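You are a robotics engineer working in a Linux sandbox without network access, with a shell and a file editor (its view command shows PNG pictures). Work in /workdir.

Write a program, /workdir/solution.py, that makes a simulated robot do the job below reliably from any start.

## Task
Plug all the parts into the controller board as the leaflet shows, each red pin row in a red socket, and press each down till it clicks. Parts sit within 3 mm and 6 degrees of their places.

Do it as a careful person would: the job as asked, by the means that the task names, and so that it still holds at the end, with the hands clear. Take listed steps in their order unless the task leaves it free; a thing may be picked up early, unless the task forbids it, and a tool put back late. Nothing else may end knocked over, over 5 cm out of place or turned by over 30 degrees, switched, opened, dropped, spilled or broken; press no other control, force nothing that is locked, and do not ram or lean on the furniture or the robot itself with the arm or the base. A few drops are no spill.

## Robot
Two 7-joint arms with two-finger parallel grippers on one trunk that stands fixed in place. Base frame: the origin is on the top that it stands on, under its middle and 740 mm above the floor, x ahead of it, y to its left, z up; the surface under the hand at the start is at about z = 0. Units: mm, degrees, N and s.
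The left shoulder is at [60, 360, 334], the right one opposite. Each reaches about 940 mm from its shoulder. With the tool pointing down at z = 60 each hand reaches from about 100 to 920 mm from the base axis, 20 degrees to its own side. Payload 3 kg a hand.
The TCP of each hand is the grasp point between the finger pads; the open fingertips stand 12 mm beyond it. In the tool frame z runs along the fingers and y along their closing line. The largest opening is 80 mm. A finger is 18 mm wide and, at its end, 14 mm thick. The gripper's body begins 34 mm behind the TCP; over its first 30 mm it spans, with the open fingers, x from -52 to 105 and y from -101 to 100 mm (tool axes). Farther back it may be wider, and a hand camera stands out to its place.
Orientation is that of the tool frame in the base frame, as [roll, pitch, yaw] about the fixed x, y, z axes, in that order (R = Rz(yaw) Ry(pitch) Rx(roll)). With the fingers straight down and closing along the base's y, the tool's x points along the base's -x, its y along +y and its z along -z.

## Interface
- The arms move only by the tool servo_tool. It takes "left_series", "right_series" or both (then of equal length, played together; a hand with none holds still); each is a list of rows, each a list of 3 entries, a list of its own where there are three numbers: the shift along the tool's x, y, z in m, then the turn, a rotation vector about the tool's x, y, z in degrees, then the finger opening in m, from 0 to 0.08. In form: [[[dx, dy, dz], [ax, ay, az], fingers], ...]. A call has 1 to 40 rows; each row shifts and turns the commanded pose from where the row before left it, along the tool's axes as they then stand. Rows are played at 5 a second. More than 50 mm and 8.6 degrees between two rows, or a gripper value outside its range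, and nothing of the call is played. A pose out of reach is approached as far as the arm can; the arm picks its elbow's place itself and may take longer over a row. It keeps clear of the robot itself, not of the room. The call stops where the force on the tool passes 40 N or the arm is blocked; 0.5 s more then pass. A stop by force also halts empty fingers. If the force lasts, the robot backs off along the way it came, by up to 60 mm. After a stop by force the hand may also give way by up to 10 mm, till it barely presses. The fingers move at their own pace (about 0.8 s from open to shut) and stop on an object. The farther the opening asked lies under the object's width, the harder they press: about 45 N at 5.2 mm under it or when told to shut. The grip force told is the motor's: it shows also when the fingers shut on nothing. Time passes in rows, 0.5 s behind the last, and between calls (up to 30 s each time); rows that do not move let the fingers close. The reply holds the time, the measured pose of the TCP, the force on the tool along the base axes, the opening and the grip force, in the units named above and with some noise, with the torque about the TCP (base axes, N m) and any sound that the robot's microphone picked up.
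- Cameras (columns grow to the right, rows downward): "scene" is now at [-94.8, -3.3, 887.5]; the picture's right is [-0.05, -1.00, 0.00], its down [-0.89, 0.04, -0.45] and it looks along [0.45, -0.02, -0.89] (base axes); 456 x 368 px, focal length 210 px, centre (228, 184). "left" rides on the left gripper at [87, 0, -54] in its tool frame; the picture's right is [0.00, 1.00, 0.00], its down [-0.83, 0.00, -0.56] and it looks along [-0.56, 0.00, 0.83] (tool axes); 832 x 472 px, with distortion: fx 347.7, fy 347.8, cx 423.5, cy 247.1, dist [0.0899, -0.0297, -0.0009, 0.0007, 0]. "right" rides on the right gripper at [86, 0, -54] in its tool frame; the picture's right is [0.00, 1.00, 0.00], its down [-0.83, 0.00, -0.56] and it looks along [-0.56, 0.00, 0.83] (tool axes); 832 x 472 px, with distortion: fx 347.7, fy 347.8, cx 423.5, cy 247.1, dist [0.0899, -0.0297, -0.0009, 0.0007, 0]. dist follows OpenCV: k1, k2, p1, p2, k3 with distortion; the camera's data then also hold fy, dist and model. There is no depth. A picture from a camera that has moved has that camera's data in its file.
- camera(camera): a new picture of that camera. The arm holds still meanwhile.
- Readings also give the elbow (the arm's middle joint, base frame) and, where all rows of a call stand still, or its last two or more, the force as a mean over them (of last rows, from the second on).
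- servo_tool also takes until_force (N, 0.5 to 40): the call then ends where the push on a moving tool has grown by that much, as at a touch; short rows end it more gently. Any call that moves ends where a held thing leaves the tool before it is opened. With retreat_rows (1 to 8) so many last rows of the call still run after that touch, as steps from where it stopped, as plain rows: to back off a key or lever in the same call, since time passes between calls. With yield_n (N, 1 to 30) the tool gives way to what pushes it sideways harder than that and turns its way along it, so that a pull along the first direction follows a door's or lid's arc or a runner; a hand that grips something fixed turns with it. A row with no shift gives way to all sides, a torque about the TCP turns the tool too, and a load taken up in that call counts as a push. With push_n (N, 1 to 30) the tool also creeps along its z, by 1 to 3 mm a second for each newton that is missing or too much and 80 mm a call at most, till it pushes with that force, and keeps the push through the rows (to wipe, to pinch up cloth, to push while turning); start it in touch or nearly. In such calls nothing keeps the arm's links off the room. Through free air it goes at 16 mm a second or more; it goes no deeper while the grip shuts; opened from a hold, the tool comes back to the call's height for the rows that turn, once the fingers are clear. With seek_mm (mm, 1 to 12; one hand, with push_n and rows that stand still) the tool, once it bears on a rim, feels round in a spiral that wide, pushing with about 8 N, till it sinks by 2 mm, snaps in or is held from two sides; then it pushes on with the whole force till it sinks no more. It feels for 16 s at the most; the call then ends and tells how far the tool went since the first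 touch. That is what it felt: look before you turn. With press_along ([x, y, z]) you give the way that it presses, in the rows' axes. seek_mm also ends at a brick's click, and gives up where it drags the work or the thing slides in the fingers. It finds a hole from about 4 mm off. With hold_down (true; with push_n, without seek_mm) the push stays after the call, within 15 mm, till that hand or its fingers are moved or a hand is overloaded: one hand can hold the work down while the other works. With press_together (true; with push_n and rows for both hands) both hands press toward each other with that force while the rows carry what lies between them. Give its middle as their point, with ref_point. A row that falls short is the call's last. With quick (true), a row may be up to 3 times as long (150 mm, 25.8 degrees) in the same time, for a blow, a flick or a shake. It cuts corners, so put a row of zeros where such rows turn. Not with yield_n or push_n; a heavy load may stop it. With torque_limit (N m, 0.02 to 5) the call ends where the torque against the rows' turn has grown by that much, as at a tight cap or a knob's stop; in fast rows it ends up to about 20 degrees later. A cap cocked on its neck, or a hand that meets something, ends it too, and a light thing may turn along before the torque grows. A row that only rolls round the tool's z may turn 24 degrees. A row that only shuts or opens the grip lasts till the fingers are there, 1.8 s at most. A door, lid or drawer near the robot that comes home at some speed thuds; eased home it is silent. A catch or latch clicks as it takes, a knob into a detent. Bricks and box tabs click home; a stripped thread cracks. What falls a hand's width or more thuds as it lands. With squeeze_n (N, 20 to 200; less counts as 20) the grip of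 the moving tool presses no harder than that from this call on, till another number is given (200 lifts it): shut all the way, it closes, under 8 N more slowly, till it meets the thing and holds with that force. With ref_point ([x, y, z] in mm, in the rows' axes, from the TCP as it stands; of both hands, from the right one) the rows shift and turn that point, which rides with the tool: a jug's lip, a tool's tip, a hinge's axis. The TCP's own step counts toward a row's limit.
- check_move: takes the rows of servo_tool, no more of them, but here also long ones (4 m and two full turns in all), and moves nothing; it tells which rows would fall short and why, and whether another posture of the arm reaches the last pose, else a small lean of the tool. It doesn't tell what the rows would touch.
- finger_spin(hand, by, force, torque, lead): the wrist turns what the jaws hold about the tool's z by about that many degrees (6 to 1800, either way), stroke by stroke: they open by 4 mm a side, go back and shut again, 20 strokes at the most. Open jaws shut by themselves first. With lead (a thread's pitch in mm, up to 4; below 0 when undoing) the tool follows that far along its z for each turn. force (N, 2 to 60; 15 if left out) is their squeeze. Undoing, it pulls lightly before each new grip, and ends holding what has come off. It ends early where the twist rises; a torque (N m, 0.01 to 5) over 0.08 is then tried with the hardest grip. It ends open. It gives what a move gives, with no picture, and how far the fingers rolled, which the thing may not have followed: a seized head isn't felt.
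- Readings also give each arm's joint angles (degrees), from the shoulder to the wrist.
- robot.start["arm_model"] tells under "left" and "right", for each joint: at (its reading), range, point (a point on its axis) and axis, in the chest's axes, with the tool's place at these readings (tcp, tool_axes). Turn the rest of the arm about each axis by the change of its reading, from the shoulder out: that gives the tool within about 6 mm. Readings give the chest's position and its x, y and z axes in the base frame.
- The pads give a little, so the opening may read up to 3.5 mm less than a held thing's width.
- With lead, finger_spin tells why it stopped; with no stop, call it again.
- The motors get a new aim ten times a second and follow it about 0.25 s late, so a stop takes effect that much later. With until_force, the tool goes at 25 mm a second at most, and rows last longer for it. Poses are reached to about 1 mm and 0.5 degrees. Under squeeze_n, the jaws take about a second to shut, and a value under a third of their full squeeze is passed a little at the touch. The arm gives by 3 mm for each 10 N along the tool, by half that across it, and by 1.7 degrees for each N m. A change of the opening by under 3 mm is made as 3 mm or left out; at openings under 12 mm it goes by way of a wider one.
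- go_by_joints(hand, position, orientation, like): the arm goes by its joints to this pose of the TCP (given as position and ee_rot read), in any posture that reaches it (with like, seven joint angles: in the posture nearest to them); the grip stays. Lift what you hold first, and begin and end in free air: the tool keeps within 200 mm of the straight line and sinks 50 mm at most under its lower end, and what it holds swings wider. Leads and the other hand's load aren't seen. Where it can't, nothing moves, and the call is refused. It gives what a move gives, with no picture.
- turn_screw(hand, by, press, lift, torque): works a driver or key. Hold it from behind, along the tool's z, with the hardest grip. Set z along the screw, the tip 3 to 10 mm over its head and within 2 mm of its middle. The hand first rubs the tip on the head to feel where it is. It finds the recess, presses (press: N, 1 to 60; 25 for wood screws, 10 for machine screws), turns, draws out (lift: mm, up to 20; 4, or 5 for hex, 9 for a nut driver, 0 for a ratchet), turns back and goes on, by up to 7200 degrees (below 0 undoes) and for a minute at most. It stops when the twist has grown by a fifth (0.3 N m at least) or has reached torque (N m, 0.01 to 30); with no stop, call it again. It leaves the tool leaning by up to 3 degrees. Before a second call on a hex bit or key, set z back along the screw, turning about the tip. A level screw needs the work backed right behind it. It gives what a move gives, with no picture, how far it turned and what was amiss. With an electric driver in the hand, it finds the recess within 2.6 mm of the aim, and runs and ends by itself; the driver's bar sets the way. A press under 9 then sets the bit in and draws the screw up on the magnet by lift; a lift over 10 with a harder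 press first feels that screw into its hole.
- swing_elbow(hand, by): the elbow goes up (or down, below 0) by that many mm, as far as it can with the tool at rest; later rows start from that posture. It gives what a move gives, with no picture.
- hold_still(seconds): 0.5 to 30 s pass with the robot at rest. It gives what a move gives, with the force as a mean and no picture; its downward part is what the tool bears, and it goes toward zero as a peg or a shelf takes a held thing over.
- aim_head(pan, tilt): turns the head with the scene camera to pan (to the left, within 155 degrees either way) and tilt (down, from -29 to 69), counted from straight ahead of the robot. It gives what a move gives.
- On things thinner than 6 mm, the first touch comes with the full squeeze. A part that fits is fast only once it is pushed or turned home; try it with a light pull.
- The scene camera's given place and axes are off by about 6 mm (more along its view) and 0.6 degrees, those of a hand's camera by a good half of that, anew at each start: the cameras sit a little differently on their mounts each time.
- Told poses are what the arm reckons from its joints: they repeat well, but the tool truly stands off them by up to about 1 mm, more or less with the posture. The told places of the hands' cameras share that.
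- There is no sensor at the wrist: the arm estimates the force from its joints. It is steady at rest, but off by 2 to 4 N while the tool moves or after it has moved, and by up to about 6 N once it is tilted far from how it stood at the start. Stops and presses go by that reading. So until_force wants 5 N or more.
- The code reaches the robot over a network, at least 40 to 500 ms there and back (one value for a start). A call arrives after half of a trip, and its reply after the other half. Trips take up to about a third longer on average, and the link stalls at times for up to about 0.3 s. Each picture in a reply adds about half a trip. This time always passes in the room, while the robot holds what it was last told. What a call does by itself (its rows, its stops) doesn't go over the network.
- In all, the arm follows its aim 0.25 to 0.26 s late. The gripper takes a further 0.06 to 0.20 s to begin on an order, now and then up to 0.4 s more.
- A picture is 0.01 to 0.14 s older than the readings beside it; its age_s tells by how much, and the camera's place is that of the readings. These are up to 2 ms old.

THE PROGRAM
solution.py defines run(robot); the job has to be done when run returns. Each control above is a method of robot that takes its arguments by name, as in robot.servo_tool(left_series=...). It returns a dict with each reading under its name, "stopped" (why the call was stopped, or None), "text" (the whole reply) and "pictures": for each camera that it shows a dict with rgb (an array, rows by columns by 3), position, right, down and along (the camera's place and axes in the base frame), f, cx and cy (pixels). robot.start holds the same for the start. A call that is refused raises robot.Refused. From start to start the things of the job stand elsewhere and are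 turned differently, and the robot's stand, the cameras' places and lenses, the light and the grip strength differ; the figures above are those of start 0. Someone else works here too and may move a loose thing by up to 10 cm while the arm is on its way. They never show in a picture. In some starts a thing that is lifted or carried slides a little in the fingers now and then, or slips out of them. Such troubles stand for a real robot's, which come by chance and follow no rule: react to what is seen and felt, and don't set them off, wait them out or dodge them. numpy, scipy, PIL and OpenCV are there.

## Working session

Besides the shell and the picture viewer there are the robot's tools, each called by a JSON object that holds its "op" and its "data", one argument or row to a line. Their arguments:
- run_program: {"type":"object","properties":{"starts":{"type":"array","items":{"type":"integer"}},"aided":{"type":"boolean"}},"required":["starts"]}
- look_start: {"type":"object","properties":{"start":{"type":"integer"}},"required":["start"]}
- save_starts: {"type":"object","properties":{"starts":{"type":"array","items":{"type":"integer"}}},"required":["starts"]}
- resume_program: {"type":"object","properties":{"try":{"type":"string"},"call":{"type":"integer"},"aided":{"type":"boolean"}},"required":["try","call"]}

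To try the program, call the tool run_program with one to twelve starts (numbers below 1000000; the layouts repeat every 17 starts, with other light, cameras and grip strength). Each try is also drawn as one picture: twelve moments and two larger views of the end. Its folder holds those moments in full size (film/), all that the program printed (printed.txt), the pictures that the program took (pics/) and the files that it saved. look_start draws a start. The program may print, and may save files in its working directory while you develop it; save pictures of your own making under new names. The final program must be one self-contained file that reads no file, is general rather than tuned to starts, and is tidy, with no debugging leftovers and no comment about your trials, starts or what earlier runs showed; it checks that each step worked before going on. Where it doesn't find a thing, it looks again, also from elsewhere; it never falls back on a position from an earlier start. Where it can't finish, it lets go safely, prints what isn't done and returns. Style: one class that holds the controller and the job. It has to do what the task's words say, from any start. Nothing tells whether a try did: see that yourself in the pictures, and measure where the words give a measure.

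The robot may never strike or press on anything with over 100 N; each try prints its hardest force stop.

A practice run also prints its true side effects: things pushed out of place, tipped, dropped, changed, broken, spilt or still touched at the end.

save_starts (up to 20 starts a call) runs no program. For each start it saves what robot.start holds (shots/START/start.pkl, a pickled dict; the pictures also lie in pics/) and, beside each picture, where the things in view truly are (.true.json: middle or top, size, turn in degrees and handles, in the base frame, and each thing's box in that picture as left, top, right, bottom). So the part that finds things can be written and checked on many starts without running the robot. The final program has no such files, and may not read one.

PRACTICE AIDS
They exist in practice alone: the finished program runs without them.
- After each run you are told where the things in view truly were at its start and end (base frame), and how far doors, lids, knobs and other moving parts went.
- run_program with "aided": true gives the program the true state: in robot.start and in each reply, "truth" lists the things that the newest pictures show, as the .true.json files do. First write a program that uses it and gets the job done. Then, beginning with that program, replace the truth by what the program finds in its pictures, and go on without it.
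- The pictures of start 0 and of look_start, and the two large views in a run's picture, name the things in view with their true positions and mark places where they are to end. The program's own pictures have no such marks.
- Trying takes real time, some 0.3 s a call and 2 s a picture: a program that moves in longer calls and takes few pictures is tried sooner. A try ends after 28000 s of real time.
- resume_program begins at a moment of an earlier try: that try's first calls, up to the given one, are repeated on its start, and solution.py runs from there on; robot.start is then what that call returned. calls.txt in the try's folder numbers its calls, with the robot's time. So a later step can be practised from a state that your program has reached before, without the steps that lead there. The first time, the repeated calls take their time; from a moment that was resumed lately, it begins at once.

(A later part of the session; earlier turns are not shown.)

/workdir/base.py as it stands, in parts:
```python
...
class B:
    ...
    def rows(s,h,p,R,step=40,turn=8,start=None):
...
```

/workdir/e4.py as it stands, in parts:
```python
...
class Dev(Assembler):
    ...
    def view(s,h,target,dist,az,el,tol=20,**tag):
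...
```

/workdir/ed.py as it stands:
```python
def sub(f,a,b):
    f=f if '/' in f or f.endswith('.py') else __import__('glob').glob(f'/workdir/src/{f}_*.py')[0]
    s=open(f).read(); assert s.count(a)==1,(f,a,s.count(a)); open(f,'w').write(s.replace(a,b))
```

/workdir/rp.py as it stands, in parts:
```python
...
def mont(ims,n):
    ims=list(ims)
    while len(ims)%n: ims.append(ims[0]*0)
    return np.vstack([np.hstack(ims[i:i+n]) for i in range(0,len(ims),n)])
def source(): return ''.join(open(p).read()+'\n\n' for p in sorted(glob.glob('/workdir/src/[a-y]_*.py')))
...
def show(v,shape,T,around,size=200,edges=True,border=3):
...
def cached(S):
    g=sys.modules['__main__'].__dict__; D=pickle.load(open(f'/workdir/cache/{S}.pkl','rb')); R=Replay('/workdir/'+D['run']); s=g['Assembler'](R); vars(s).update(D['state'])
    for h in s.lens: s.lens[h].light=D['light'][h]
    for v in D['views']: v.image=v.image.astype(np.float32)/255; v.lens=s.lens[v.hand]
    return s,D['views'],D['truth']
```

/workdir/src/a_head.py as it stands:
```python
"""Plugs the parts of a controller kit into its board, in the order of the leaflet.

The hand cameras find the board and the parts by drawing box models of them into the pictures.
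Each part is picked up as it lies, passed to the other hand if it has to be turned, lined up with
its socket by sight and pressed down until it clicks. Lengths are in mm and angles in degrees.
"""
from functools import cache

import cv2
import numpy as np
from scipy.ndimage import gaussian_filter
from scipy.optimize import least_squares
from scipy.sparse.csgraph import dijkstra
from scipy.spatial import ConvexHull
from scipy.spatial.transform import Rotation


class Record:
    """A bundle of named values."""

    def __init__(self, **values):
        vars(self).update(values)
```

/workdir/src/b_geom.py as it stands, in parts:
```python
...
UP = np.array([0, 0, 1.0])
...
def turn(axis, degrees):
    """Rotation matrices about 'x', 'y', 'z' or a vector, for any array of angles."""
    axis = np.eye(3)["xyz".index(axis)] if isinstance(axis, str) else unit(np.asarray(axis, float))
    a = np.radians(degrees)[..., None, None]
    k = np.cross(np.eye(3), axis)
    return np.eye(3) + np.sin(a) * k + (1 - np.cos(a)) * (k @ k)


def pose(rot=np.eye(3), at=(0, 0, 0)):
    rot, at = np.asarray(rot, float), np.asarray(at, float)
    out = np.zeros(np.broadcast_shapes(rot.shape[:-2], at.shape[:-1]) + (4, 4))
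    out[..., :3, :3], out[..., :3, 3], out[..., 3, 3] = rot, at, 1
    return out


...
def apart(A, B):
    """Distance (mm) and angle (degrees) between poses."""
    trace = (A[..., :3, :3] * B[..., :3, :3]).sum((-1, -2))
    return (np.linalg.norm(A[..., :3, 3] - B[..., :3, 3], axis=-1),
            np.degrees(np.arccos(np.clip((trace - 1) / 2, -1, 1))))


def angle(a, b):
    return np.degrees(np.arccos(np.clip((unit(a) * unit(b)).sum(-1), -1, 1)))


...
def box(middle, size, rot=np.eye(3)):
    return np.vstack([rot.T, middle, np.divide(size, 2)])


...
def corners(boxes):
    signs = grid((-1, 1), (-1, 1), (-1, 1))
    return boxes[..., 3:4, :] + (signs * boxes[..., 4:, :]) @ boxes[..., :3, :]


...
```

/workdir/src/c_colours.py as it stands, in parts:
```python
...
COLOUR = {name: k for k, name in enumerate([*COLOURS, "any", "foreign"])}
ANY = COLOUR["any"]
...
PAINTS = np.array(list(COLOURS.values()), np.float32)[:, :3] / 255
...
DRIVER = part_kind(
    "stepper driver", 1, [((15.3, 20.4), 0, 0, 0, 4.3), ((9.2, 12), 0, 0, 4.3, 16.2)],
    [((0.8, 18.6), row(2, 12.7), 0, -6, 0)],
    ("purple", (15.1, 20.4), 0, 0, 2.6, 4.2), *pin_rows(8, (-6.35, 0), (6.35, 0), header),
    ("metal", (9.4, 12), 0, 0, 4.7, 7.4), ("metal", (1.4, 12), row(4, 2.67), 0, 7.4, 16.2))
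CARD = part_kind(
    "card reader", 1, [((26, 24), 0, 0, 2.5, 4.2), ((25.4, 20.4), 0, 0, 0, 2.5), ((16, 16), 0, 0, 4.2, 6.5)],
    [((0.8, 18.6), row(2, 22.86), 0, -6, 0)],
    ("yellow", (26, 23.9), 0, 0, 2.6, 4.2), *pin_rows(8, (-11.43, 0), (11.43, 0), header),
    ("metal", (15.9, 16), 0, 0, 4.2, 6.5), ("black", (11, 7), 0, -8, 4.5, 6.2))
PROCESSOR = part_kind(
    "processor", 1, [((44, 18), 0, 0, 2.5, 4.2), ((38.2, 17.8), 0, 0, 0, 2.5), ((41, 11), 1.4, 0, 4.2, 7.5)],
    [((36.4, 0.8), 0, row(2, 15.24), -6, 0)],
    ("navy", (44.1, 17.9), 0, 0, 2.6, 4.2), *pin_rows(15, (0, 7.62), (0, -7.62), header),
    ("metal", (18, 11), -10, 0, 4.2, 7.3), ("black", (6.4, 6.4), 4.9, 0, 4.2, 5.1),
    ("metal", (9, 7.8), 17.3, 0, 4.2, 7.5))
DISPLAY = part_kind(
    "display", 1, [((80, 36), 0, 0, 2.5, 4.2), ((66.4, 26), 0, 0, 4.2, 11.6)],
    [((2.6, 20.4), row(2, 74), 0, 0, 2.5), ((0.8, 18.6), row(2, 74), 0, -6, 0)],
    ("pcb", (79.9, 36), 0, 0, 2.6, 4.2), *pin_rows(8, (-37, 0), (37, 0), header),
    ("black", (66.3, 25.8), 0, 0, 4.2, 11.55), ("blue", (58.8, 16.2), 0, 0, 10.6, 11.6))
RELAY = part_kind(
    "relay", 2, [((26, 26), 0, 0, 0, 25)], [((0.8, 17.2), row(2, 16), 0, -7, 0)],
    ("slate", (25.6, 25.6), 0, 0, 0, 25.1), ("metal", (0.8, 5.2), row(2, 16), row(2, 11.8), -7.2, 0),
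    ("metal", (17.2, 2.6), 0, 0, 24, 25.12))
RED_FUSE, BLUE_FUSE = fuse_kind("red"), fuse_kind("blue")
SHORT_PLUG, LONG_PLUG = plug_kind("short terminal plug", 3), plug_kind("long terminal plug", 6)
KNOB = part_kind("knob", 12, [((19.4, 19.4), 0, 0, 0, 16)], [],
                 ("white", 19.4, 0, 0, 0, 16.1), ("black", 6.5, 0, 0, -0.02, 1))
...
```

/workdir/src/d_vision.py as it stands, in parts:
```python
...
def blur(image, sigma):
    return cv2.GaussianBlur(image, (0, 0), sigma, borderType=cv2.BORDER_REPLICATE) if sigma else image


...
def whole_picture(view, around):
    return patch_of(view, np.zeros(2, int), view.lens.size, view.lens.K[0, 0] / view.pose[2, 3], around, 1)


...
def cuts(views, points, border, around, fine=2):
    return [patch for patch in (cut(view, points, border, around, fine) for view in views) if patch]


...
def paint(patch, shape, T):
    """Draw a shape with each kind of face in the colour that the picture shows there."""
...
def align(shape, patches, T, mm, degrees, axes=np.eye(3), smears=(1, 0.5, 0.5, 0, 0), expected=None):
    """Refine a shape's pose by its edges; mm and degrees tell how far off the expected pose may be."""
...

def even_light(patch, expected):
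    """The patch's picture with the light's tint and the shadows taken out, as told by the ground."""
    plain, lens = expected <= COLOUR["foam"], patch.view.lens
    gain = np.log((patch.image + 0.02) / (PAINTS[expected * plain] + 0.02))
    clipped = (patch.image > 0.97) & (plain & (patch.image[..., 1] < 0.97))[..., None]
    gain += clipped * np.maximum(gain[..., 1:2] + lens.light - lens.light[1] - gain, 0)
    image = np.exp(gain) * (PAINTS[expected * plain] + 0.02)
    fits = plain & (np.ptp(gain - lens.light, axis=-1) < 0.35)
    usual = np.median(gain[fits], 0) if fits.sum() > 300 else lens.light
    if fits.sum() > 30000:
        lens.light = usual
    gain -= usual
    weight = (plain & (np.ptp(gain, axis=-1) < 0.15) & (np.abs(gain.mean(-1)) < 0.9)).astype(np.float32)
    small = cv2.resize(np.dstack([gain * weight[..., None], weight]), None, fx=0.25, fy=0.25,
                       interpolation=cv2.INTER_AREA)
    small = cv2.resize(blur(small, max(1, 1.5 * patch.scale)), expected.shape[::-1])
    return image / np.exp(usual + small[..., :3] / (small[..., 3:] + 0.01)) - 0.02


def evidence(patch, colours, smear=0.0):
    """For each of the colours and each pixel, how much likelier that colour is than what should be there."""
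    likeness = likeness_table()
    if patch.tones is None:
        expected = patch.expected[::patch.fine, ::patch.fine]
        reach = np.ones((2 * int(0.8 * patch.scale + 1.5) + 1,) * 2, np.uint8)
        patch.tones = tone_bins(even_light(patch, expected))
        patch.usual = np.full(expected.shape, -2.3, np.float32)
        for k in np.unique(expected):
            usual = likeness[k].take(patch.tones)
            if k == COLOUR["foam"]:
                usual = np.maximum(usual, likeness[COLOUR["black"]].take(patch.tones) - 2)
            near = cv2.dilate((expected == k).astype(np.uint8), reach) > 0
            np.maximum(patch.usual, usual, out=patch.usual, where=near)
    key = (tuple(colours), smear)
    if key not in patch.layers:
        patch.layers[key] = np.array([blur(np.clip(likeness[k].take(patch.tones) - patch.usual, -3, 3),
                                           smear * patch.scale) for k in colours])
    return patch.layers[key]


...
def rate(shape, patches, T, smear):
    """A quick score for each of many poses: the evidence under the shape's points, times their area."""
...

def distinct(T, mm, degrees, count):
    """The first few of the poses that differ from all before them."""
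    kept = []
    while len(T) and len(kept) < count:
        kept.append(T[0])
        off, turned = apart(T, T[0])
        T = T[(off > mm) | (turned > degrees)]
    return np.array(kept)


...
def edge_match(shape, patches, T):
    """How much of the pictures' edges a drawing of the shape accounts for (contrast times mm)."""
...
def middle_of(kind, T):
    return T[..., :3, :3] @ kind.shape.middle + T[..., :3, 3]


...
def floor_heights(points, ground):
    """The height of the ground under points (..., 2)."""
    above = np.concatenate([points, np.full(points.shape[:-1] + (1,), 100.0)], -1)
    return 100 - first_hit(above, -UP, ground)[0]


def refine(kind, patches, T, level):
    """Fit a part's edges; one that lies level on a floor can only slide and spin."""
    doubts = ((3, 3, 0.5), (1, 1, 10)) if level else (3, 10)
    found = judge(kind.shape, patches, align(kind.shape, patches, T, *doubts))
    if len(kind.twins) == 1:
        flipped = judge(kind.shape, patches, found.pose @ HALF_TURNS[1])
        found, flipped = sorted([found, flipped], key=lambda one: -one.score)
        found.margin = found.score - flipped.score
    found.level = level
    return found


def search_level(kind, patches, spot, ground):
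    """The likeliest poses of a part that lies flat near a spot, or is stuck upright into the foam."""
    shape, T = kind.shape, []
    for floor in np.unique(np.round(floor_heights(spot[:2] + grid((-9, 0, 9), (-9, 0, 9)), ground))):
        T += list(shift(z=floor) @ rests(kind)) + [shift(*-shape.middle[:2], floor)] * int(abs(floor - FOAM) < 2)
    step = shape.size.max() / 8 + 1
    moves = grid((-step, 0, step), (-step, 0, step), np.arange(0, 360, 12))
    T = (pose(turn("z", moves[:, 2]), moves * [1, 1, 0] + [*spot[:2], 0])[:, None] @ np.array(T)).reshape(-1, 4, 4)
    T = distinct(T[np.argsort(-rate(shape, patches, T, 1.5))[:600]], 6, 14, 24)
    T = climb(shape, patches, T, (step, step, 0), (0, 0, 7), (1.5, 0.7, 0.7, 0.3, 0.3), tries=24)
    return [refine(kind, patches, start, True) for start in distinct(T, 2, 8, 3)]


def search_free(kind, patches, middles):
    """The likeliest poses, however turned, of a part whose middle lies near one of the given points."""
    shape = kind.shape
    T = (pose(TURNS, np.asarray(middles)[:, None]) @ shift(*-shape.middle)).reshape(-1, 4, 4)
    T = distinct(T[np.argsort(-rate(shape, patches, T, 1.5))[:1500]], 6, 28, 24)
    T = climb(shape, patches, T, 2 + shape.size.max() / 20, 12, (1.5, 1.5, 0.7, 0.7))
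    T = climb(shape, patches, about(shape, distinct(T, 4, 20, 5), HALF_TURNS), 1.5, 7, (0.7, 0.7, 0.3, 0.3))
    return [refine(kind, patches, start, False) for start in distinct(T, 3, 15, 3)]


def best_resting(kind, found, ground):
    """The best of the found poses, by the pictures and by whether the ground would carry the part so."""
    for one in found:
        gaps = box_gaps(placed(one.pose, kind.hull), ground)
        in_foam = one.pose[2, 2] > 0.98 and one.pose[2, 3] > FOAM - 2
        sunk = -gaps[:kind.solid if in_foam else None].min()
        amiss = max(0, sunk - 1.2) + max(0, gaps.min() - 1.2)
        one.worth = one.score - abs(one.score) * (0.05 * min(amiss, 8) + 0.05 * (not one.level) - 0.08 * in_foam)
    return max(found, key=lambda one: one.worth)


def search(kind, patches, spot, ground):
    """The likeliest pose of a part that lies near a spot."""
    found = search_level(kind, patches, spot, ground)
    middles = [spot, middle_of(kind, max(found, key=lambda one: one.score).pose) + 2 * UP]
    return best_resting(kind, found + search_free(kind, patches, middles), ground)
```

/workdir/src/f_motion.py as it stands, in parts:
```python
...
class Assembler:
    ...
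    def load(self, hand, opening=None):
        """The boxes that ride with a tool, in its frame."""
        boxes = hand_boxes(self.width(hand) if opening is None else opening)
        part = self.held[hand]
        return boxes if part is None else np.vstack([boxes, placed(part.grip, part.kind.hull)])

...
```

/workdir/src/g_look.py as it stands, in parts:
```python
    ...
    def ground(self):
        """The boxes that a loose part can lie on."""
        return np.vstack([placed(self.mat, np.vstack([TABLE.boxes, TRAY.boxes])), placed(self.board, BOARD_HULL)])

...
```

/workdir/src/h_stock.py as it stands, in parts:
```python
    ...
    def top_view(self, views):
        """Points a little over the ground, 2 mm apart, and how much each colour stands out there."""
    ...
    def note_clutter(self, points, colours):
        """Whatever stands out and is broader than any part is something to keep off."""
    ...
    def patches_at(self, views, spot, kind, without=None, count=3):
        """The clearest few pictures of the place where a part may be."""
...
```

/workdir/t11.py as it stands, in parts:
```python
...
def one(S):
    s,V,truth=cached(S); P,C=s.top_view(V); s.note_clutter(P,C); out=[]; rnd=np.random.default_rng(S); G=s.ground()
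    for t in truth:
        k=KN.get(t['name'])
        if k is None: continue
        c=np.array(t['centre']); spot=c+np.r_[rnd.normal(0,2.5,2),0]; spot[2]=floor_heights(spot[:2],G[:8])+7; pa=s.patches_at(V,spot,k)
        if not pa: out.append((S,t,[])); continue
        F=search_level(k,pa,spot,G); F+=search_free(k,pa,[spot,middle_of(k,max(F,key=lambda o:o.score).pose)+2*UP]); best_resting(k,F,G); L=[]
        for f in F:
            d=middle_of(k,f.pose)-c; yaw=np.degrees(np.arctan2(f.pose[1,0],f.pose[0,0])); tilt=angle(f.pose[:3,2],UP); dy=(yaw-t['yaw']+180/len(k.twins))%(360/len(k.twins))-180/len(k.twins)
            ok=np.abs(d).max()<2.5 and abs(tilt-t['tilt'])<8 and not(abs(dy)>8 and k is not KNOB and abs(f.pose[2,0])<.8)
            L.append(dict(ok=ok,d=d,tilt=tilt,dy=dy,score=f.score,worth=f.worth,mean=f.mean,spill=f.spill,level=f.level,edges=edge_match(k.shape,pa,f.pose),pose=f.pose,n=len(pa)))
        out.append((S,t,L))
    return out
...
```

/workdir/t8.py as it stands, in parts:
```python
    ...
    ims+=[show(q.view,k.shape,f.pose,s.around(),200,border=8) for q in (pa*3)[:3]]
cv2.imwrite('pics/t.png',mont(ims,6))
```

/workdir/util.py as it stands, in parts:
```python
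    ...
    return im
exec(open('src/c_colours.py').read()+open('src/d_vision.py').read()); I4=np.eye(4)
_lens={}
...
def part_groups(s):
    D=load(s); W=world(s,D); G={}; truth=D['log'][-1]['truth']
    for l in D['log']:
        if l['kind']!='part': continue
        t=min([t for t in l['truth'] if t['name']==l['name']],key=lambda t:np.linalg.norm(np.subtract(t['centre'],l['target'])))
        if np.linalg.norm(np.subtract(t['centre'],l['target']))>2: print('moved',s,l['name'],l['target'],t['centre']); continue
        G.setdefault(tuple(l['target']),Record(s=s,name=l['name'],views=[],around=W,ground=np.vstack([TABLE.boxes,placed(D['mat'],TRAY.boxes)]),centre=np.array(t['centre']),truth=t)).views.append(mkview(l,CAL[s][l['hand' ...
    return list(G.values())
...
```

```bash
cd /workdir && export OMP_NUM_THREADS=1 OPENBLAS_NUM_THREADS=1 && python3 - <<'E'
from ed import sub
sub('d','''def distinct(T, mm, degrees, count):
    """The first few of the poses that differ from all before them."""
    kept = []
    while len(T) and len(kept) < count:
        kept.append(T[0])
        off, turned = apart(T, T[0])
        T = T[(off > mm) | (turned > degrees)]
''','''def distinct(kind, T, mm, degrees, count):
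    """The first few of a part's poses that differ from all before them."""
    kept = []
    while len(T) and len(kept) < count:
        kept.append(T[0])
        off, turned = apart(T[:, None], T[0] @ kind.twins)
        T = T[((off > mm) | (turned > degrees)).all(1)]
''')
sub('d','''    T = distinct(T[np.argsort(-rate(shape, patches, T, 1.5))[:600]], 6, 14, 24)
''','''    T = distinct(kind, T[np.argsort(-rate(shape, patches, T, 1.5))], 9, 20, 30)
''')
sub('d','distinct(T, 2, 8, 3)]','distinct(kind, T, 4, 25, 3 * min(len(kind.twins), 3))]')
sub('d','distinct(T[np.argsort(-rate(shape, patches, T, 1.5))[:1500]], 6, 28, 24)','distinct(kind, T[np.argsort(-rate(shape, patches, T, 1.5))[:1500]], 6, 28, 24)')
sub('d','distinct(T, 4, 20, 5)','distinct(kind, T, 4, 20, 5)')
sub('d','distinct(T, 3, 15, 3)','distinct(kind, T, 3, 20, 3)')
sub('d','''    found.level = level
''','''    found.level, found.edges = level, edge_match(kind.shape, patches, found.pose)
''')
sub('d','''    for one in found:
        gaps''','''    score, edges = max(one.score for one in found), max(one.edges for one in found)
    for one in found:
        gaps''')
sub('d','''        one.worth = one.score - abs(one.score) * (0.05 * min(amiss, 8) + 0.05 * (not one.level) - 0.08 * in_foam)
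''','''        one.worth = ((one.score / max(score, 1) + 2 * one.edges / max(edges, 1)) / 3
                     - 0.05 * min(amiss, 8) - 0.05 * (not one.level) + 0.05 * in_foam)
''')
sub('d','max(found, key=lambda one: one.score).pose) + 2 * UP]','best_resting(kind, found, ground).pose) + 2 * UP]')
sub('t11.py','max(F,key=lambda o:o.score)','best_resting(k,F,G)')
E
cat > t12.py <<'E'
import pickle,numpy as np
R=pickle.load(open('t11.pkl','rb'))
for S,t,L in R:
    if not L: print(S,t['name'],'no view'); continue
    b=max(L,key=lambda c:c['worth']); r=[c['worth'] for c in L if c['ok']]
    if not b['ok']: print(S,t['name'][:5],t['centre'],'tilt',t['tilt'],round(b['tilt']),'dy',round(b['dy']),b['d'].round(1),'n',b['n'],'L',b['level'],round(b['worth'],2),'right:',round(max(r),2) if r else None)
for nm in sorted({t['name'] for S,t,L in R}):
    B=[max(L,key=lambda c:c['worth']) for S,t,L in R if t['name']==nm and L]
    print(nm,*[f"{k} {np.percentile([f(b) for b in B],[0,10,50,100]).round(2)}" for k,f in dict(mean=lambda b:b['mean'],spill=lambda b:b['spill'],edges=lambda b:b['edges']/b['n']).items()])
E
time python3 t11.py; python3 t12.py
```

```text
18 heate [415.0, -150.0, 28.0] tilt 0 91 dy 89 [ 0.9 -2.6  3.6] n 3 L True 0.99 right: 0.75
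18 stepp [248.0, 352.0, 12.0] tilt 58 32 dy -83 [-0.9 -0.3 -5.4] n 3 L False 0.54 right: None
18 menu  [245.0, -152.0, 27.0] tilt 0 180 dy 13 [-0.   0.5 -0.2] n 3 L True 0.93 right: 0.89
19 heate [470.0, -203.0, 19.0] tilt 68 30 dy -56 [-3.8 -0.2 -3.1] n 2 L False 0.67 right: None
19 stepp [353.0, 195.0, 24.0] tilt 0 3 dy -1 [-0.3  1.   2.6] n 3 L False 1.0 right: 0.85
20 heate [443.0, -197.0, 23.0] tilt 90 179 dy 86 [-1.7  1.8  4. ] n 3 L True 0.99 right: 0.59
21 heate [415.0, -50.0, 28.0] tilt 0 1 dy 89 [ 0.2 -1.6  0.9] n 3 L True 1.05 right: 0.76
22 heate [487.0, -92.0, 13.0] tilt 90 180 dy 45 [-1.5 -1.6  3.3] n 3 L True 0.99 right: 0.49
23 heate [365.0, -200.0, 28.0] tilt 0 1 dy -87 [-0.4  1.3  0.6] n 3 L True 1.05 right: 0.77
23 short [314.0, -360.0, 7.0] tilt 90 180 dy -3 [-0.4 -0.1  3.9] n 3 L True 0.89 right: 0.84
24 short [354.0, -274.0, 10.0] tilt 59 90 dy -88 [ 0.8 -0.1 -2.5] n 3 L True 0.95 right: None
26 stepp [191.0, 461.0, 9.0] tilt 109 109 dy 9 [-3.4 -0.3  0.1] n 2 L True 0.78 right: None
26 short [375.0, -180.0, 7.0] tilt 90 143 dy 89 [-0.5  1.4  3. ] n 2 L False 0.83 right: 0.69
27 card  [387.0, -270.0, 11.0] tilt 26 25 dy -5 [ 0.2 -2.1 -3.7] n 3 L False 0.7 right: None
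28 card  [464.0, -350.0, 11.0] tilt 26 37 dy 99 [ 0.6 -0.5  0.6] n 3 L False 0.65 right: None
28 menu  [245.0, -252.0, 27.0] tilt 0 92 dy 9 [ 0.1 -1.5  3.8] n 3 L False -585.46 right: -677.45
29 stepp [468.0, 205.0, 11.0] tilt 113 115 dy 3 [-0.8 -0.1 -2.7] n 2 L False 0.84 right: 0.78
29 heate [415.0, -150.0, 28.0] tilt 0 3 dy -88 [-0.6 -1.8 -0.6] n 3 L False 0.98 right: 0.71
31 stepp [446.0, -17.0, 17.0] tilt 100 100 dy -1 [ 3.  -1.9  0.8] n 3 L False 0.95 right: -0.01
32 heate [481.0, -102.0, 13.0] tilt 90 180 dy 2 [-4.6 -2.2  2.8] n 2 L True 0.99 right: 0.91
32 card  [459.0, -256.0, 11.0] tilt 26 39 dy -73 [-1.1 -2.3 -0.1] n 3 L False 0.91 right: None
33 menu  [245.0, -152.0, 27.0] tilt 0 180 dy -1 [ 1.  -0.8 -0.6] n 3 L True 0.81 right: 0.8
blue fuse mean [1.53 1.61 2.23 2.78] spill [0.   0.01 0.05 0.33] edges [17.69 20.83 27.13 45.91]
card reader mean [0.22 0.69 1.26 1.72] spill [0.03 0.05 0.22 0.87] edges [17.32 28.45 49.73 71.58]
display module mean [1.49 1.95 2.13 2.32] spill [0.   0.   0.04 0.59] edges [ 63.46  86.9  136.37 180.98]
heater relay mean [0.98 1.51 2.09 2.8 ] spill [0.   0.   0.02 0.37] edges [ 3.09 11.54 19.57 62.79]
long terminal plug mean [1.32 1.73 2.01 2.18] spill [0.   0.   0.   0.32] edges [27.79 34.03 59.57 76.65]
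menu knob mean [-1.14 -0.06  0.94  1.35] spill [0.   0.   0.   0.06] edges [-10.34   5.62  15.45  22.58]
processor module mean [0.66 1.48 1.85 2.1 ] spill [0.   0.   0.   0.35] edges [ 52.64  63.92  81.47 114.58]
red fuse mean [2.22 2.4  2.57 2.76] spill [0.   0.   0.06 0.22] edges [16.07 20.55 29.61 49.37]
short terminal plug mean [1.36 1.44 1.81 2.27] spill [0.   0.   0.   0.66] edges [13.13 19.14 44.31 68.53]
stepper driver mean [0.   0.38 1.25 2.32] spill [0.   0.   0.04 0.78] edges [ 8.68 26.9  43.98 70.35]
real	2m28.029s
user	4m40.766s
sys	0m1.730s
```

```bash
cd /workdir && export OMP_NUM_THREADS=1 OPENBLAS_NUM_THREADS=1 && cat > t13.py <<'E'
from rp import *
exec(source()); np.set_printoptions(linewidth=200,suppress=True)
KN={'stepper driver':DRIVER,'processor module':PROCESSOR,'card reader':CARD,'display module':DISPLAY,'heater relay':RELAY,'red fuse':RED_FUSE,'blue fuse':BLUE_FUSE,'short terminal plug':SHORT_PLUG,'long terminal plug':LONG_PLUG,'menu knob':KNOB}
R=pickle.load(open('t11.pkl','rb')); rows=[]
for a in sys.argv[1:]:
    S=int(a[:2]); s,V,truth=cached(S); P,C=s.top_view(V)
    for S_,t,L in R:
        if S_!=S or not t['name'].startswith(a[2:]): continue
        k=KN[t['name']]; b=max(L,key=lambda c:c['worth'])
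        if b['ok']: continue
        r=max([c for c in L if c['ok']] or L,key=lambda c:c['worth']); pa=s.patches_at(V,np.array(t['centre']),k); ims=[]
        print(a,[(round(c['score']),round(c['edges']),round(c['tilt']),round(c['worth'],2),int(c['ok'])) for c in L])
        for q in (pa*3)[:3]:
            n=max(q.image.shape[:2]); sq=lambda i:cv2.resize(cv2.copyMakeBorder(np.clip(i,0,1).astype(np.float32),0,n-i.shape[0],0,n-i.shape[1],0),(180,180),interpolation=cv2.INTER_CUBIC)
            ims+=[sq(q.image)]+[sq(paint(q,k.shape,c['pose']).drawn) for c in (b,r)]
        rows.append((np.hstack(ims).clip(0,1)[...,::-1]*255).astype(np.uint8))
cv2.imwrite('pics/t.png',np.vstack(rows))
E
python3 t13.py 18heat 21heat 20heat 28menu 28card 31step
```

```text
18heat [(8854, 71, 91, np.float64(0.99), 0), (8946, 40, 0, np.float64(0.75), 1), (9087, 60, 179, np.float64(0.9), 0), (8854, 67, 89, np.float64(0.95), 0), (8863, -10, 0, np.float64(0.27), 0), (8500, -28, 180, np.float64(0.05), 0), (9146, 65, 3, np.float64(0.94), 0), (8998, -8, 165, np.float64(0.09), 0), (9176, -21, 161, np.float64(0.08), 0)]
21heat [(8140, -31, 179, np.float64(-0.07), 0), (8488, 31, 1, np.float64(0.76), 1), (8531, 54, 1, np.float64(1.05), 0), (8347, 31, 179, np.float64(0.7), 0), (8020, -13, 91, np.float64(0.16), 0), (8266, 33, 89, np.float64(0.72), 0), (8449, -36, 9, np.float64(-0.15), 0), (8581, 14, 3, np.float64(0.5), 0), (7535, -31, 168, np.float64(-0.48), 0)]
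20heat [(9765, 83, 179, np.float64(0.99), 0), (9975, 32, 90, np.float64(0.59), 1), (9618, -25, 179, np.float64(0.12), 0), (9866, 74, 90, np.float64(0.92), 0), (9287, -32, 90, np.float64(0.05), 0), (9424, 29, 89, np.float64(0.55), 0), (9764, 28, 172, np.float64(0.41), 0), (9718, -36, 11, np.float64(-0.41), 0), (9745, -37, 11, np.float64(-0.38), 0)]
28menu [(-1798, -22, 90, np.float64(-599.54), 0), (-1818, -16, 90, np.float64(-606.22), 0), (-1770, -24, 90, np.float64(-590.24), 0), (-2034, 77, 0, np.float64(-677.45), 1), (-2051, 78, 180, np.float64(-683.08), 0), (-2360, -35, 90, np.float64(-786.95), 0), (-2335, -44, 90, np.float64(-778.84), 0), (-2276, -31, 90, np.float64(-759.05), 0), (-2344, -35, 90, np.float64(-781.65), 0), (-1824, -24, 31, np.float64(-608.56), 0), (-1755, -31, 92, np.float64(-585.46), 0), (-1859, -44, 58, np.float64(-620.17), 0)]
28card [(259, 19, 180, np.float64(0.05), 0), (312, 31, 180, np.float64(0.2), 0), (277, 17, 180, np.float64(0.04), 0), (1058, 57, 34, np.float64(0.63), 0), (619, 6, 116, np.float64(-0.22), 0), (1242, 54, 37, np.float64(0.65), 0)]
31step [(1705, 120, 103, np.float64(0.94), 0), (1718, 121, 103, np.float64(0.95), 0), (203, -8, 104, np.float64(-0.01), 1), (1829, 127, 100, np.float64(0.95), 0), (929, 41, 88, np.float64(0.32), 0), (648, 24, 97, np.float64(0.02), 0)]
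```

View /workdir/pics/t.png

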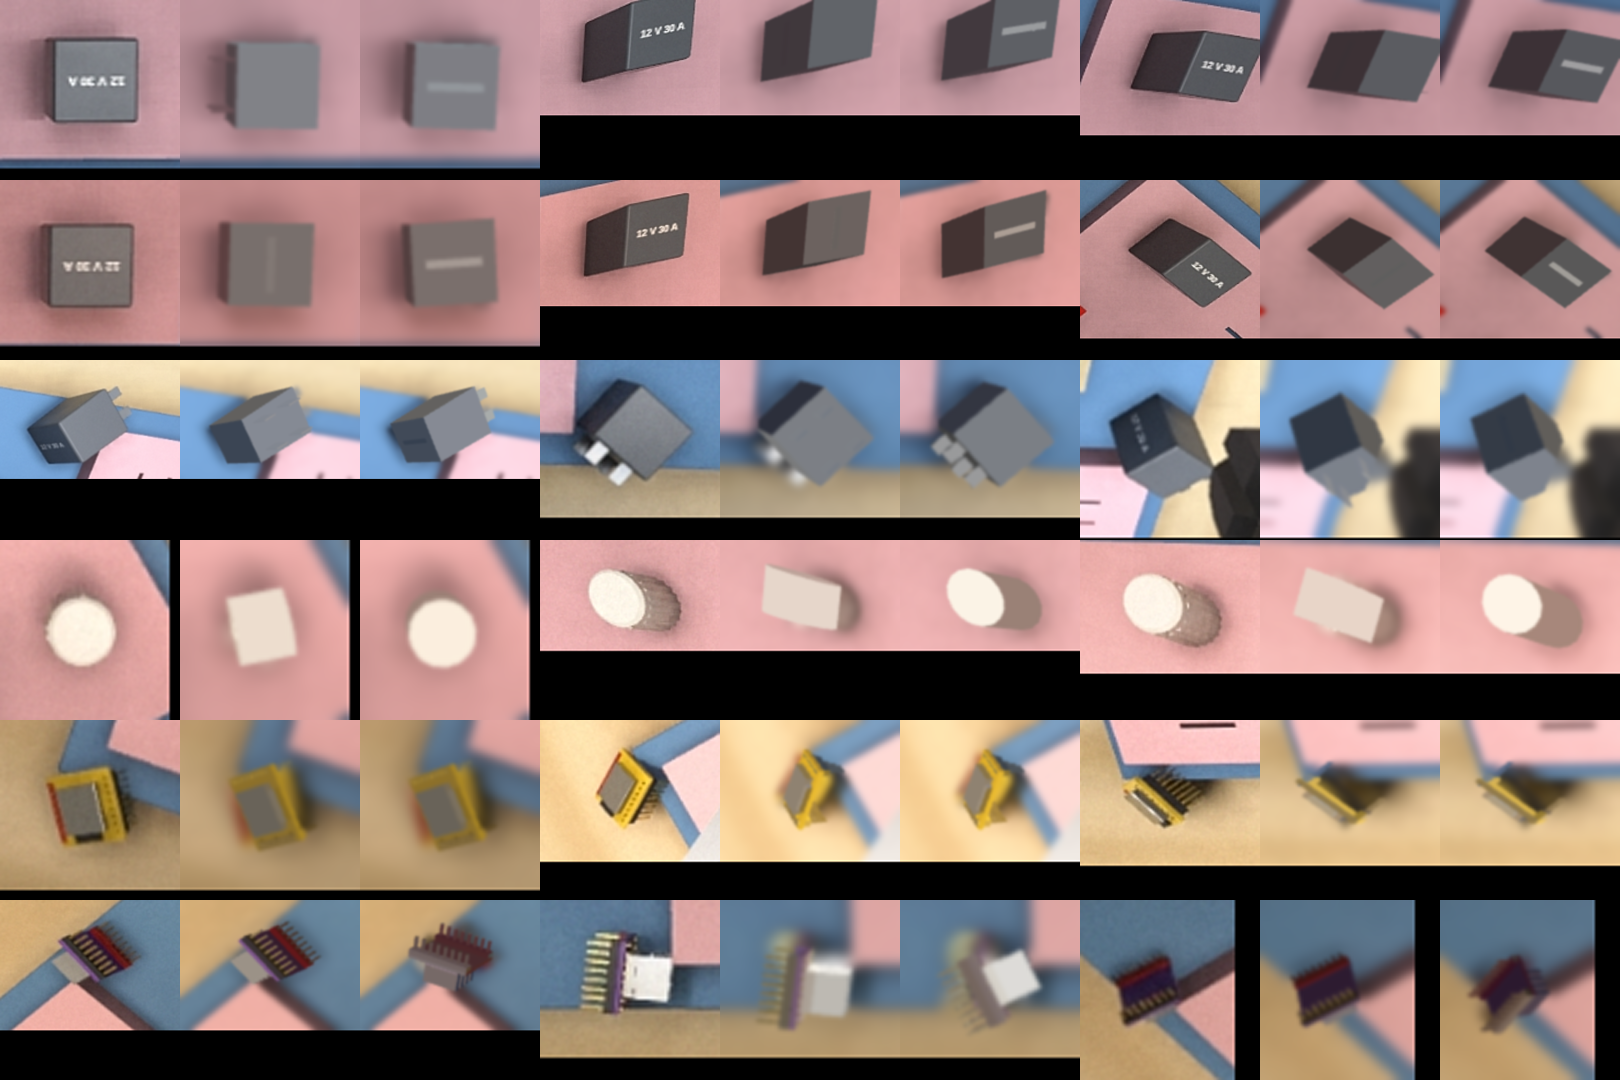

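```bash
cd /workdir && export OMP_NUM_THREADS=1 OPENBLAS_NUM_THREADS=1 && cat t3.py && python3 - <<'E'
from ed import sub
s=open('src/d_vision.py').read(); a=s.index('def even_light'); b=s.index('def evidence')
s=s[:a]+'''def even_light(patch, expected):
    """The patch's picture with the light's tint and the shadows taken out, as told by the ground."""
    plain, lens, clipped = expected <= COLOUR["foam"], patch.view.lens, patch.image > 0.97
    paints = PAINTS[expected * plain] + 0.02
    gain = np.log((patch.image + 0.02) / paints)
    gain += clipped * np.clip(gain[..., 1:2] + lens.light - lens.light[1] - gain, 0, 0.12)
    fits = plain & (np.ptp(gain - lens.light, axis=-1) < 0.35)
    usual = np.median(gain[fits], 0) if fits.sum() > 300 else lens.light
    if fits.sum() > 30000:
        lens.light = usual
    gain -= usual
    weight = (plain & (np.ptp(gain, axis=-1) < 0.15) & (np.abs(gain.mean(-1)) < 0.9)).astype(np.float32)
    small = cv2.resize(np.dstack([gain * weight[..., None], weight]), None, fx=0.25, fy=0.25,
                       interpolation=cv2.INTER_AREA)
    small = cv2.resize(blur(small, max(1, 1.5 * patch.scale)), expected.shape[::-1])
    light = np.exp(usual + small[..., :3] / (small[..., 3:] + 0.01))
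    return np.maximum((patch.image + 0.02) / light, paints * clipped) - 0.02


'''+s[b:]; open('src/d_vision.py','w').write(s)
sub('d','align(kind.shape, patches, T, *doubts))','align(kind.shape, patches, T, *doubts, smears=(2, 1.5, 1, 1, 0.5, 0.5, 0, 0)))')
sub('d','((3, 3, 0.5), (1, 1, 10)) if level else (3, 10)','((6, 6, 1), (1.5, 1.5, 20)) if level else (6, 20)')
E
cat > t11.py <<'E'
from rp import *
import multiprocessing as mp,time,util
exec(source()); np.set_printoptions(linewidth=200,suppress=True)
KN={'stepper driver':DRIVER,'processor module':PROCESSOR,'card reader':CARD,'display module':DISPLAY,'heater relay':RELAY,'red fuse':RED_FUSE,'blue fuse':BLUE_FUSE,'short terminal plug':SHORT_PLUG,'long terminal plug':LONG_PLUG,'menu knob':KNOB}
def measures(shape,pa,T):
    st=lambda im:np.linalg.norm(np.gradient(im,axis=(0,1)),axis=(0,3)); M={}
    for p in pa:
        art=paint(p,shape,T); e=1/p.scale**2; free=p.expected[::p.fine,::p.fine]!=ANY
        for sg in (.6,1.3):
            im=blur(p.image,sg); dr=blur(art.drawn,sg)
            for nm,f in(('sq',lambda x:np.sqrt(x+.01)),('l1',lambda x:x)): M[f'g{nm}{sg}']=M.get(f'g{nm}{sg}',0)+(f(st(im))-f(st(im-dr)))[art.usable].sum()*e
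            null=np.linalg.norm(im-blur(im,3*p.scale),axis=-1); res=np.linalg.norm(im-dr,axis=-1); r=im-dr; res2=np.linalg.norm(r-blur(r,3*p.scale),axis=-1)
            M[f'i{sg}']=M.get(f'i{sg}',0)+(null-res2)[free].sum()*e
            M[f'iq{sg}']=M.get(f'iq{sg}',0)+(np.hypot(null,.05)-np.hypot(res2,.05))[free].sum()*e
    return M
def case(S,t,k,pa,spot,G):
    c=np.array(t['centre']); F=search_level(k,pa,spot,G); F+=search_free(k,pa,[spot,middle_of(k,best_resting(k,F,G).pose)+2*UP]); best_resting(k,F,G); L=[]
    ms=max(1,max(f.score for f in F)); me=max(1,max(f.edges for f in F))
    for f in F:
        d=middle_of(k,f.pose)-c; yaw=np.degrees(np.arctan2(f.pose[1,0],f.pose[0,0])); tilt=angle(f.pose[:3,2],UP); dy=(yaw-t['yaw']+180/len(k.twins))%(360/len(k.twins))-180/len(k.twins)
        ok=np.abs(d).max()<3.3 and abs(tilt-t['tilt'])<8 and not(abs(dy)>10 and k is not KNOB and abs(f.pose[2,0])<.8)
        L.append(dict(ok=ok,d=d,tilt=tilt,dy=dy,score=f.score,worth=f.worth,prior=f.worth-(f.score/ms+2*f.edges/me)/3,mean=f.mean,spill=f.spill,level=f.level,edges=f.edges,pose=f.pose,n=len(pa),M=measures(k.shape,pa,f.pose)))
    return S,t,L
def one(S):
    out=[]; rnd=np.random.default_rng(S)
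    if S<18:
        for g in util.part_groups(S):
            k=KN[g.name]; spot=g.centre+np.r_[rnd.normal(0,1.5,3)]
            for v in g.views: whole_picture(v,g.around); evidence(whole_picture(v,g.around),[0])
            pa=cuts(g.views[:2],corners(box(spot,[.8*np.linalg.norm(k.shape.size)]*3)),3,g.around); out.append(case(S,g.truth,k,pa,spot,g.ground))
        return out
    s,V,truth=cached(S); P,C=s.top_view(V); s.note_clutter(P,C); G=s.ground()
    for t in truth:
        k=KN.get(t['name'])
        if k is None: continue
        spot=t['centre']+np.r_[rnd.normal(0,2.5,2),0]; spot[2]=floor_heights(spot[:2],G[:8])+7; out.append(case(S,t,k,s.patches_at(V,spot,k),spot,G))
    return out
with mp.Pool(2) as p: R=sum(p.map(one,[0,1,4,8,9,12,13,14,*range(18,35)],1),[])
pickle.dump(R,open('t11.pkl','wb'))
E
cat > t14.py <<'E'
import pickle,numpy as np
R=pickle.load(open('t11.pkl','rb'))
print('no right:',[(S,t['name'][:5],t['tilt']) for S,t,L in R if not any(c['ok'] for c in L)])
for m in R[0][2][0]['M']:
    row=[]
    for w in (0,.3,.5,.7,1):
        bad=[0,0]
        for S,t,L in R:
            if not any(c['ok'] for c in L): continue
            ms=max(max(c['score'] for c in L),300); me=max(abs(c['M'][m]) for c in L)
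            bad[S>17]+=not max(L,key=lambda c:(1-w)*c['score']/ms+w*c['M'][m]/me+c['prior'])['ok']
        row.append(bad)
    print(m,row)
E
time python3 t11.py; python3 t14.py
```

```text
from util import *
import time,multiprocessing as mp
likeness_table()
cv2.setNumThreads(1)
def one(s):
    out=[]
    for i,g in enumerate(part_groups(s)):
        S=shape_for(g.name); t=time.time(); c=g.centre+np.random.default_rng(i).normal(0,1.5,3)
        p=cuts(g.views,corners(box(c,[np.linalg.norm(S.size)]*3)[None]*[[1],[1],[1],[1],[.8]]),3,g.around)
        F=[search(KN[g.name],p,c,g.ground)]; T=F[0].pose
        yaw=np.degrees(np.arctan2(T[1,0],T[0,0]))
        out.append((s,i,g.name,T,f"{s} {i} {g.name[:9]} n{len(p)} d{np.round(carry(T,S.middle)-g.centre,1)} tilt {angle(T[:3,2],np.array([0,0,1.])):.0f}/{g.truth['tilt']} yaw {yaw:.0f}/{g.truth['yaw']:.0f} L{int(F[0].level)} sc {F[0].score:.0f} mg {getattr(F[0],'margin',0):.0f} m{F[0].mean:.1f} sp{F[0].spill:.2f} {time.time()-t:.1f}s",
          np.hstack([show(v,S,T,side=False,size=150,around=g.around) for v in (g.views*2)[:2]])))
    return out
with mp.Pool(2) as pool: R=sum(pool.map(one,(0,1,4,8,9,12,13,14),1),[])
R.sort(key=lambda r:r[2]); open('t3.log','w').write('\n'.join(r[4] for r in R))
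for r in R: cv2.putText(r[5],f'{r[0]}.{r[1]}',(2,12),0,.45,(0,255,255))
cv2.imwrite('pics/t.png',mont([r[5] for r in R],6)); pickle.dump([r[:4] for r in R],open('t3.pkl','wb'))
moved 9 stepper driver [191.0, 461.0, 9.0] [151.0, 508.0, 9.0]
no right: [(4, 'heate', 0), (9, 'heate', 0), (19, 'heate', 68), (24, 'short', 59), (26, 'stepp', 109), (29, 'short', 0), (32, 'card ', 26)]
gsq0.6 [[0, 24], [0, 5], [0, 4], [0, 4], [0, 4]]
gl10.6 [[0, 24], [0, 5], [0, 4], [0, 4], [0, 3]]
i0.6 [[0, 24], [0, 5], [0, 4], [0, 4], [0, 4]]
iq0.6 [[0, 24], [0, 5], [0, 4], [0, 4], [0, 4]]
gsq1.3 [[0, 24], [0, 2], [0, 2], [0, 1], [0, 1]]
gl11.3 [[0, 24], [0, 2], [0, 2], [0, 1], [0, 1]]
i1.3 [[0, 24], [0, 6], [0, 5], [0, 4], [0, 6]]
iq1.3 [[0, 24], [0, 7], [0, 5], [0, 4], [0, 6]]
real	4m13.335s
user	8m5.892s
sys	0m2.182s
```

```bash
cd /workdir && export OMP_NUM_THREADS=1 OPENBLAS_NUM_THREADS=1 && python3 - <<'E'
import pickle,numpy as np
from ed import sub
R=pickle.load(open('t11.pkl','rb'))
for S,t,L in R:
    if not any(c['ok'] for c in L):
        print(S,t['name'],t['centre'],t['tilt'],[(round(c['tilt']),round(c['dy']),c['d'].round().tolist(),round(c['score']),round(c['M']['gl11.3'])) for c in sorted(L,key=lambda c:-c['M']['gl11.3'])[:4]])
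for nm in sorted({t['name'] for S,t,L in R}):
  for close in (0,1):
    B=[max([c for c in L if c['ok']],key=lambda c:c['worth']) for S,t,L in R if t['name']==nm and any(c['ok'] for c in L) and (S<18)==close]
    if B: print(nm[:9],close,*[f"{k} {np.percentile([f(b) for b in B],[0,10,50,100]).round(2)}" for k,f in dict(mean=lambda b:b['mean'],spill=lambda b:b['spill'],edges=lambda b:b['M']['gl11.3']/b['n']).items()])
sub('d','''blur(patch.image, 0.6)
        gain = np.sqrt(strength(image) + 0.01) - np.sqrt(strength(image - blur(art.drawn, 0.6)) + 0.01)
        total += gain[art.usable].sum() / patch.scale ** 2''','''blur(patch.image, 1.3)
        total += (strength(image) - strength(image - blur(art.drawn, 1.3)))[art.usable].sum() / patch.scale''')
sub('d','''((one.score / max(score, 1) + 2 * one.edges / max(edges, 1)) / 3
''','''(0.3 * one.score / max(score, 300) + 0.7 * one.edges / max(edges, 1)
''')
E
```

```text
4 heater relay [415.0, -50.0, 28.0] 0 [(13, 89, [4.0, -0.0, -2.0], 4233, 8), (71, 1, [3.0, 1.0, -4.0], 3780, 4), (152, 84, [5.0, -1.0, -1.0], 3748, 4), (178, -90, [6.0, -0.0, 7.0], 3371, 3)]
9 heater relay [415.0, -50.0, 28.0] 0 [(160, -3, [4.0, 2.0, 5.0], 3593, 3), (178, -89, [6.0, 1.0, 7.0], 3184, 2), (178, 0, [6.0, 1.0, 7.0], 3177, 2), (1, 0, [5.0, 2.0, 0.0], 3257, 2)]
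19 heater relay [470.0, -203.0, 19.0] 68 [(68, -55, [1.0, 1.0, -1.0], 8667, 40), (103, 36, [-2.0, 2.0, -1.0], 8268, 18), (89, -80, [-1.0, 2.0, -5.0], 7418, 18), (90, -64, [-3.0, 0.0, -5.0], 7277, 17)]
24 short terminal plug [354.0, -274.0, 10.0] 59 [(102, -73, [-1.0, -1.0, -1.0], 2081, 48), (123, 28, [1.0, 0.0, -1.0], 2029, 44), (90, 60, [1.0, -0.0, -2.0], 1987, 44), (179, 4, [1.0, 1.0, 0.0], 1889, 41)]
26 stepper driver [191.0, 461.0, 9.0] 109 [(110, 6, [-3.0, -1.0, -0.0], 132, 50), (110, -17, [-3.0, -2.0, -0.0], 49, 47), (107, -15, [-3.0, 0.0, -3.0], 185, 46), (106, -30, [-2.0, -1.0, -2.0], 95, 39)]
29 short terminal plug [299.0, -218.0, 22.0] 0 [(9, 1, [-2.0, -2.0, 0.0], 1655, 48), (179, 1, [-0.0, -1.0, 6.0], 1344, 38), (15, 2, [-2.0, -1.0, 3.0], 1663, 37), (167, 1, [-1.0, -1.0, 7.0], 1458, 35)]
32 card reader [459.0, -256.0, 11.0] 26 [(34, -79, [-1.0, -2.0, 1.0], 909, 59), (180, -170, [-4.0, -0.0, -5.0], 190, 42), (180, -167, [-4.0, 2.0, -5.0], 166, 37), (180, 177, [-5.0, 5.0, -4.0], 136, 36)]
blue fuse 0 mean [1.5  1.63 2.19 2.79] spill [0.   0.01 0.04 0.34] edges [13.48 15.06 20.39 32.21]
blue fuse 1 mean [2.32 2.38 2.63 2.68] spill [0.   0.   0.   0.06] edges [ 5.54  6.19  8.78 11.18]
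card read 0 mean [0.21 0.77 1.3  1.66] spill [0.02 0.05 0.19 0.57] edges [23.05 29.15 36.48 44.3 ]
card read 1 mean [1.94 1.98 2.15 2.37] spill [0.01 0.03 0.12 0.24] edges [15.42 15.87 17.69 19.96]
display m 0 mean [1.49 1.97 2.12 2.37] spill [0.   0.   0.04 0.61] edges [ 49.21  77.76  94.38 138.58]
display m 1 mean [2.24 2.24 2.35 2.44] spill [0.   0.   0.11 0.2 ] edges [34.02 34.68 44.39 54.35]
heater re 0 mean [1.42 1.52 2.08 2.56] spill [0.   0.   0.01 0.2 ] edges [15.46 22.35 31.03 42.1 ]
heater re 1 mean [2.51 2.54 2.67 2.82] spill [0.   0.01 0.03 0.07] edges [13.91 13.99 14.31 14.7 ]
long term 0 mean [1.35 1.74 1.99 2.18] spill [0.   0.   0.   0.33] edges [22.55 28.25 35.17 45.84]
long term 1 mean [1.94 1.99 2.16 2.47] spill [0.  0.  0.  0.1] edges [12.17 12.28 14.26 18.61]
menu knob 0 mean [0.16 0.56 0.92 1.34] spill [0.   0.   0.   0.16] edges [ 8.67 11.6  14.46 19.86]
menu knob 1 mean [1.88 1.89 1.95 2.01] spill [0. 0. 0. 0.] edges [5.75 5.8  6.03 6.3 ]
processor 0 mean [0.57 1.39 1.86 2.08] spill [0.   0.   0.   0.34] edges [42.72 46.65 55.54 68.59]
processor 1 mean [2.06 2.06 2.08 2.1 ] spill [0. 0. 0. 0.] edges [32.95 33.08 33.59 34.24]
red fuse 0 mean [2.24 2.41 2.56 2.78] spill [0.   0.   0.06 0.22] edges [13.93 14.35 22.08 32.24]
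red fuse 1 mean [2.4  2.5  2.68 2.86] spill [0.   0.01 0.09 0.15] edges [11.17 11.97 15.36 18.52]
short ter 0 mean [1.09 1.4  1.79 2.07] spill [0.   0.   0.   0.57] edges [ 8.47 15.38 23.46 36.86]
short ter 1 mean [2.16 2.17 2.31 2.74] spill [0.   0.   0.   0.13] edges [ 5.74  5.87  8.62 12.3 ]
stepper d 0 mean [0.03 0.56 1.26 2.38] spill [0.   0.   0.03 0.6 ] edges [13.71 18.8  27.25 49.83]
stepper d 1 mean [0.67 0.86 1.81 2.3 ] spill [0.   0.   0.08 0.65] edges [12.06 12.5  17.45 20.52]
```

```bash
cd /workdir && export OMP_NUM_THREADS=1 OPENBLAS_NUM_THREADS=1 && cat > t15.py <<'E'
from util import *
import rp
R=pickle.load(open('t11.pkl','rb')); ims=[]
for S in (4,9):
    g=[g for g in part_groups(S) if g.name=='heater relay'][0]; L=[L for s,t,L in R if s==S and t['name']==g.name][0]; b=max(L,key=lambda c:c['worth'])
    T=pose(turn('z',-90),g.centre-[0,0,9])
    for v in g.views[:2]: ims+=[rp.show(v,RELAY.shape,X,g.around,250,border=12) for X in (b['pose'],T)]
cv2.imwrite('pics/t.png',mont(ims,4))
E
python3 t15.py
```

```text
moved 9 stepper driver [191.0, 461.0, 9.0] [151.0, 508.0, 9.0]
```

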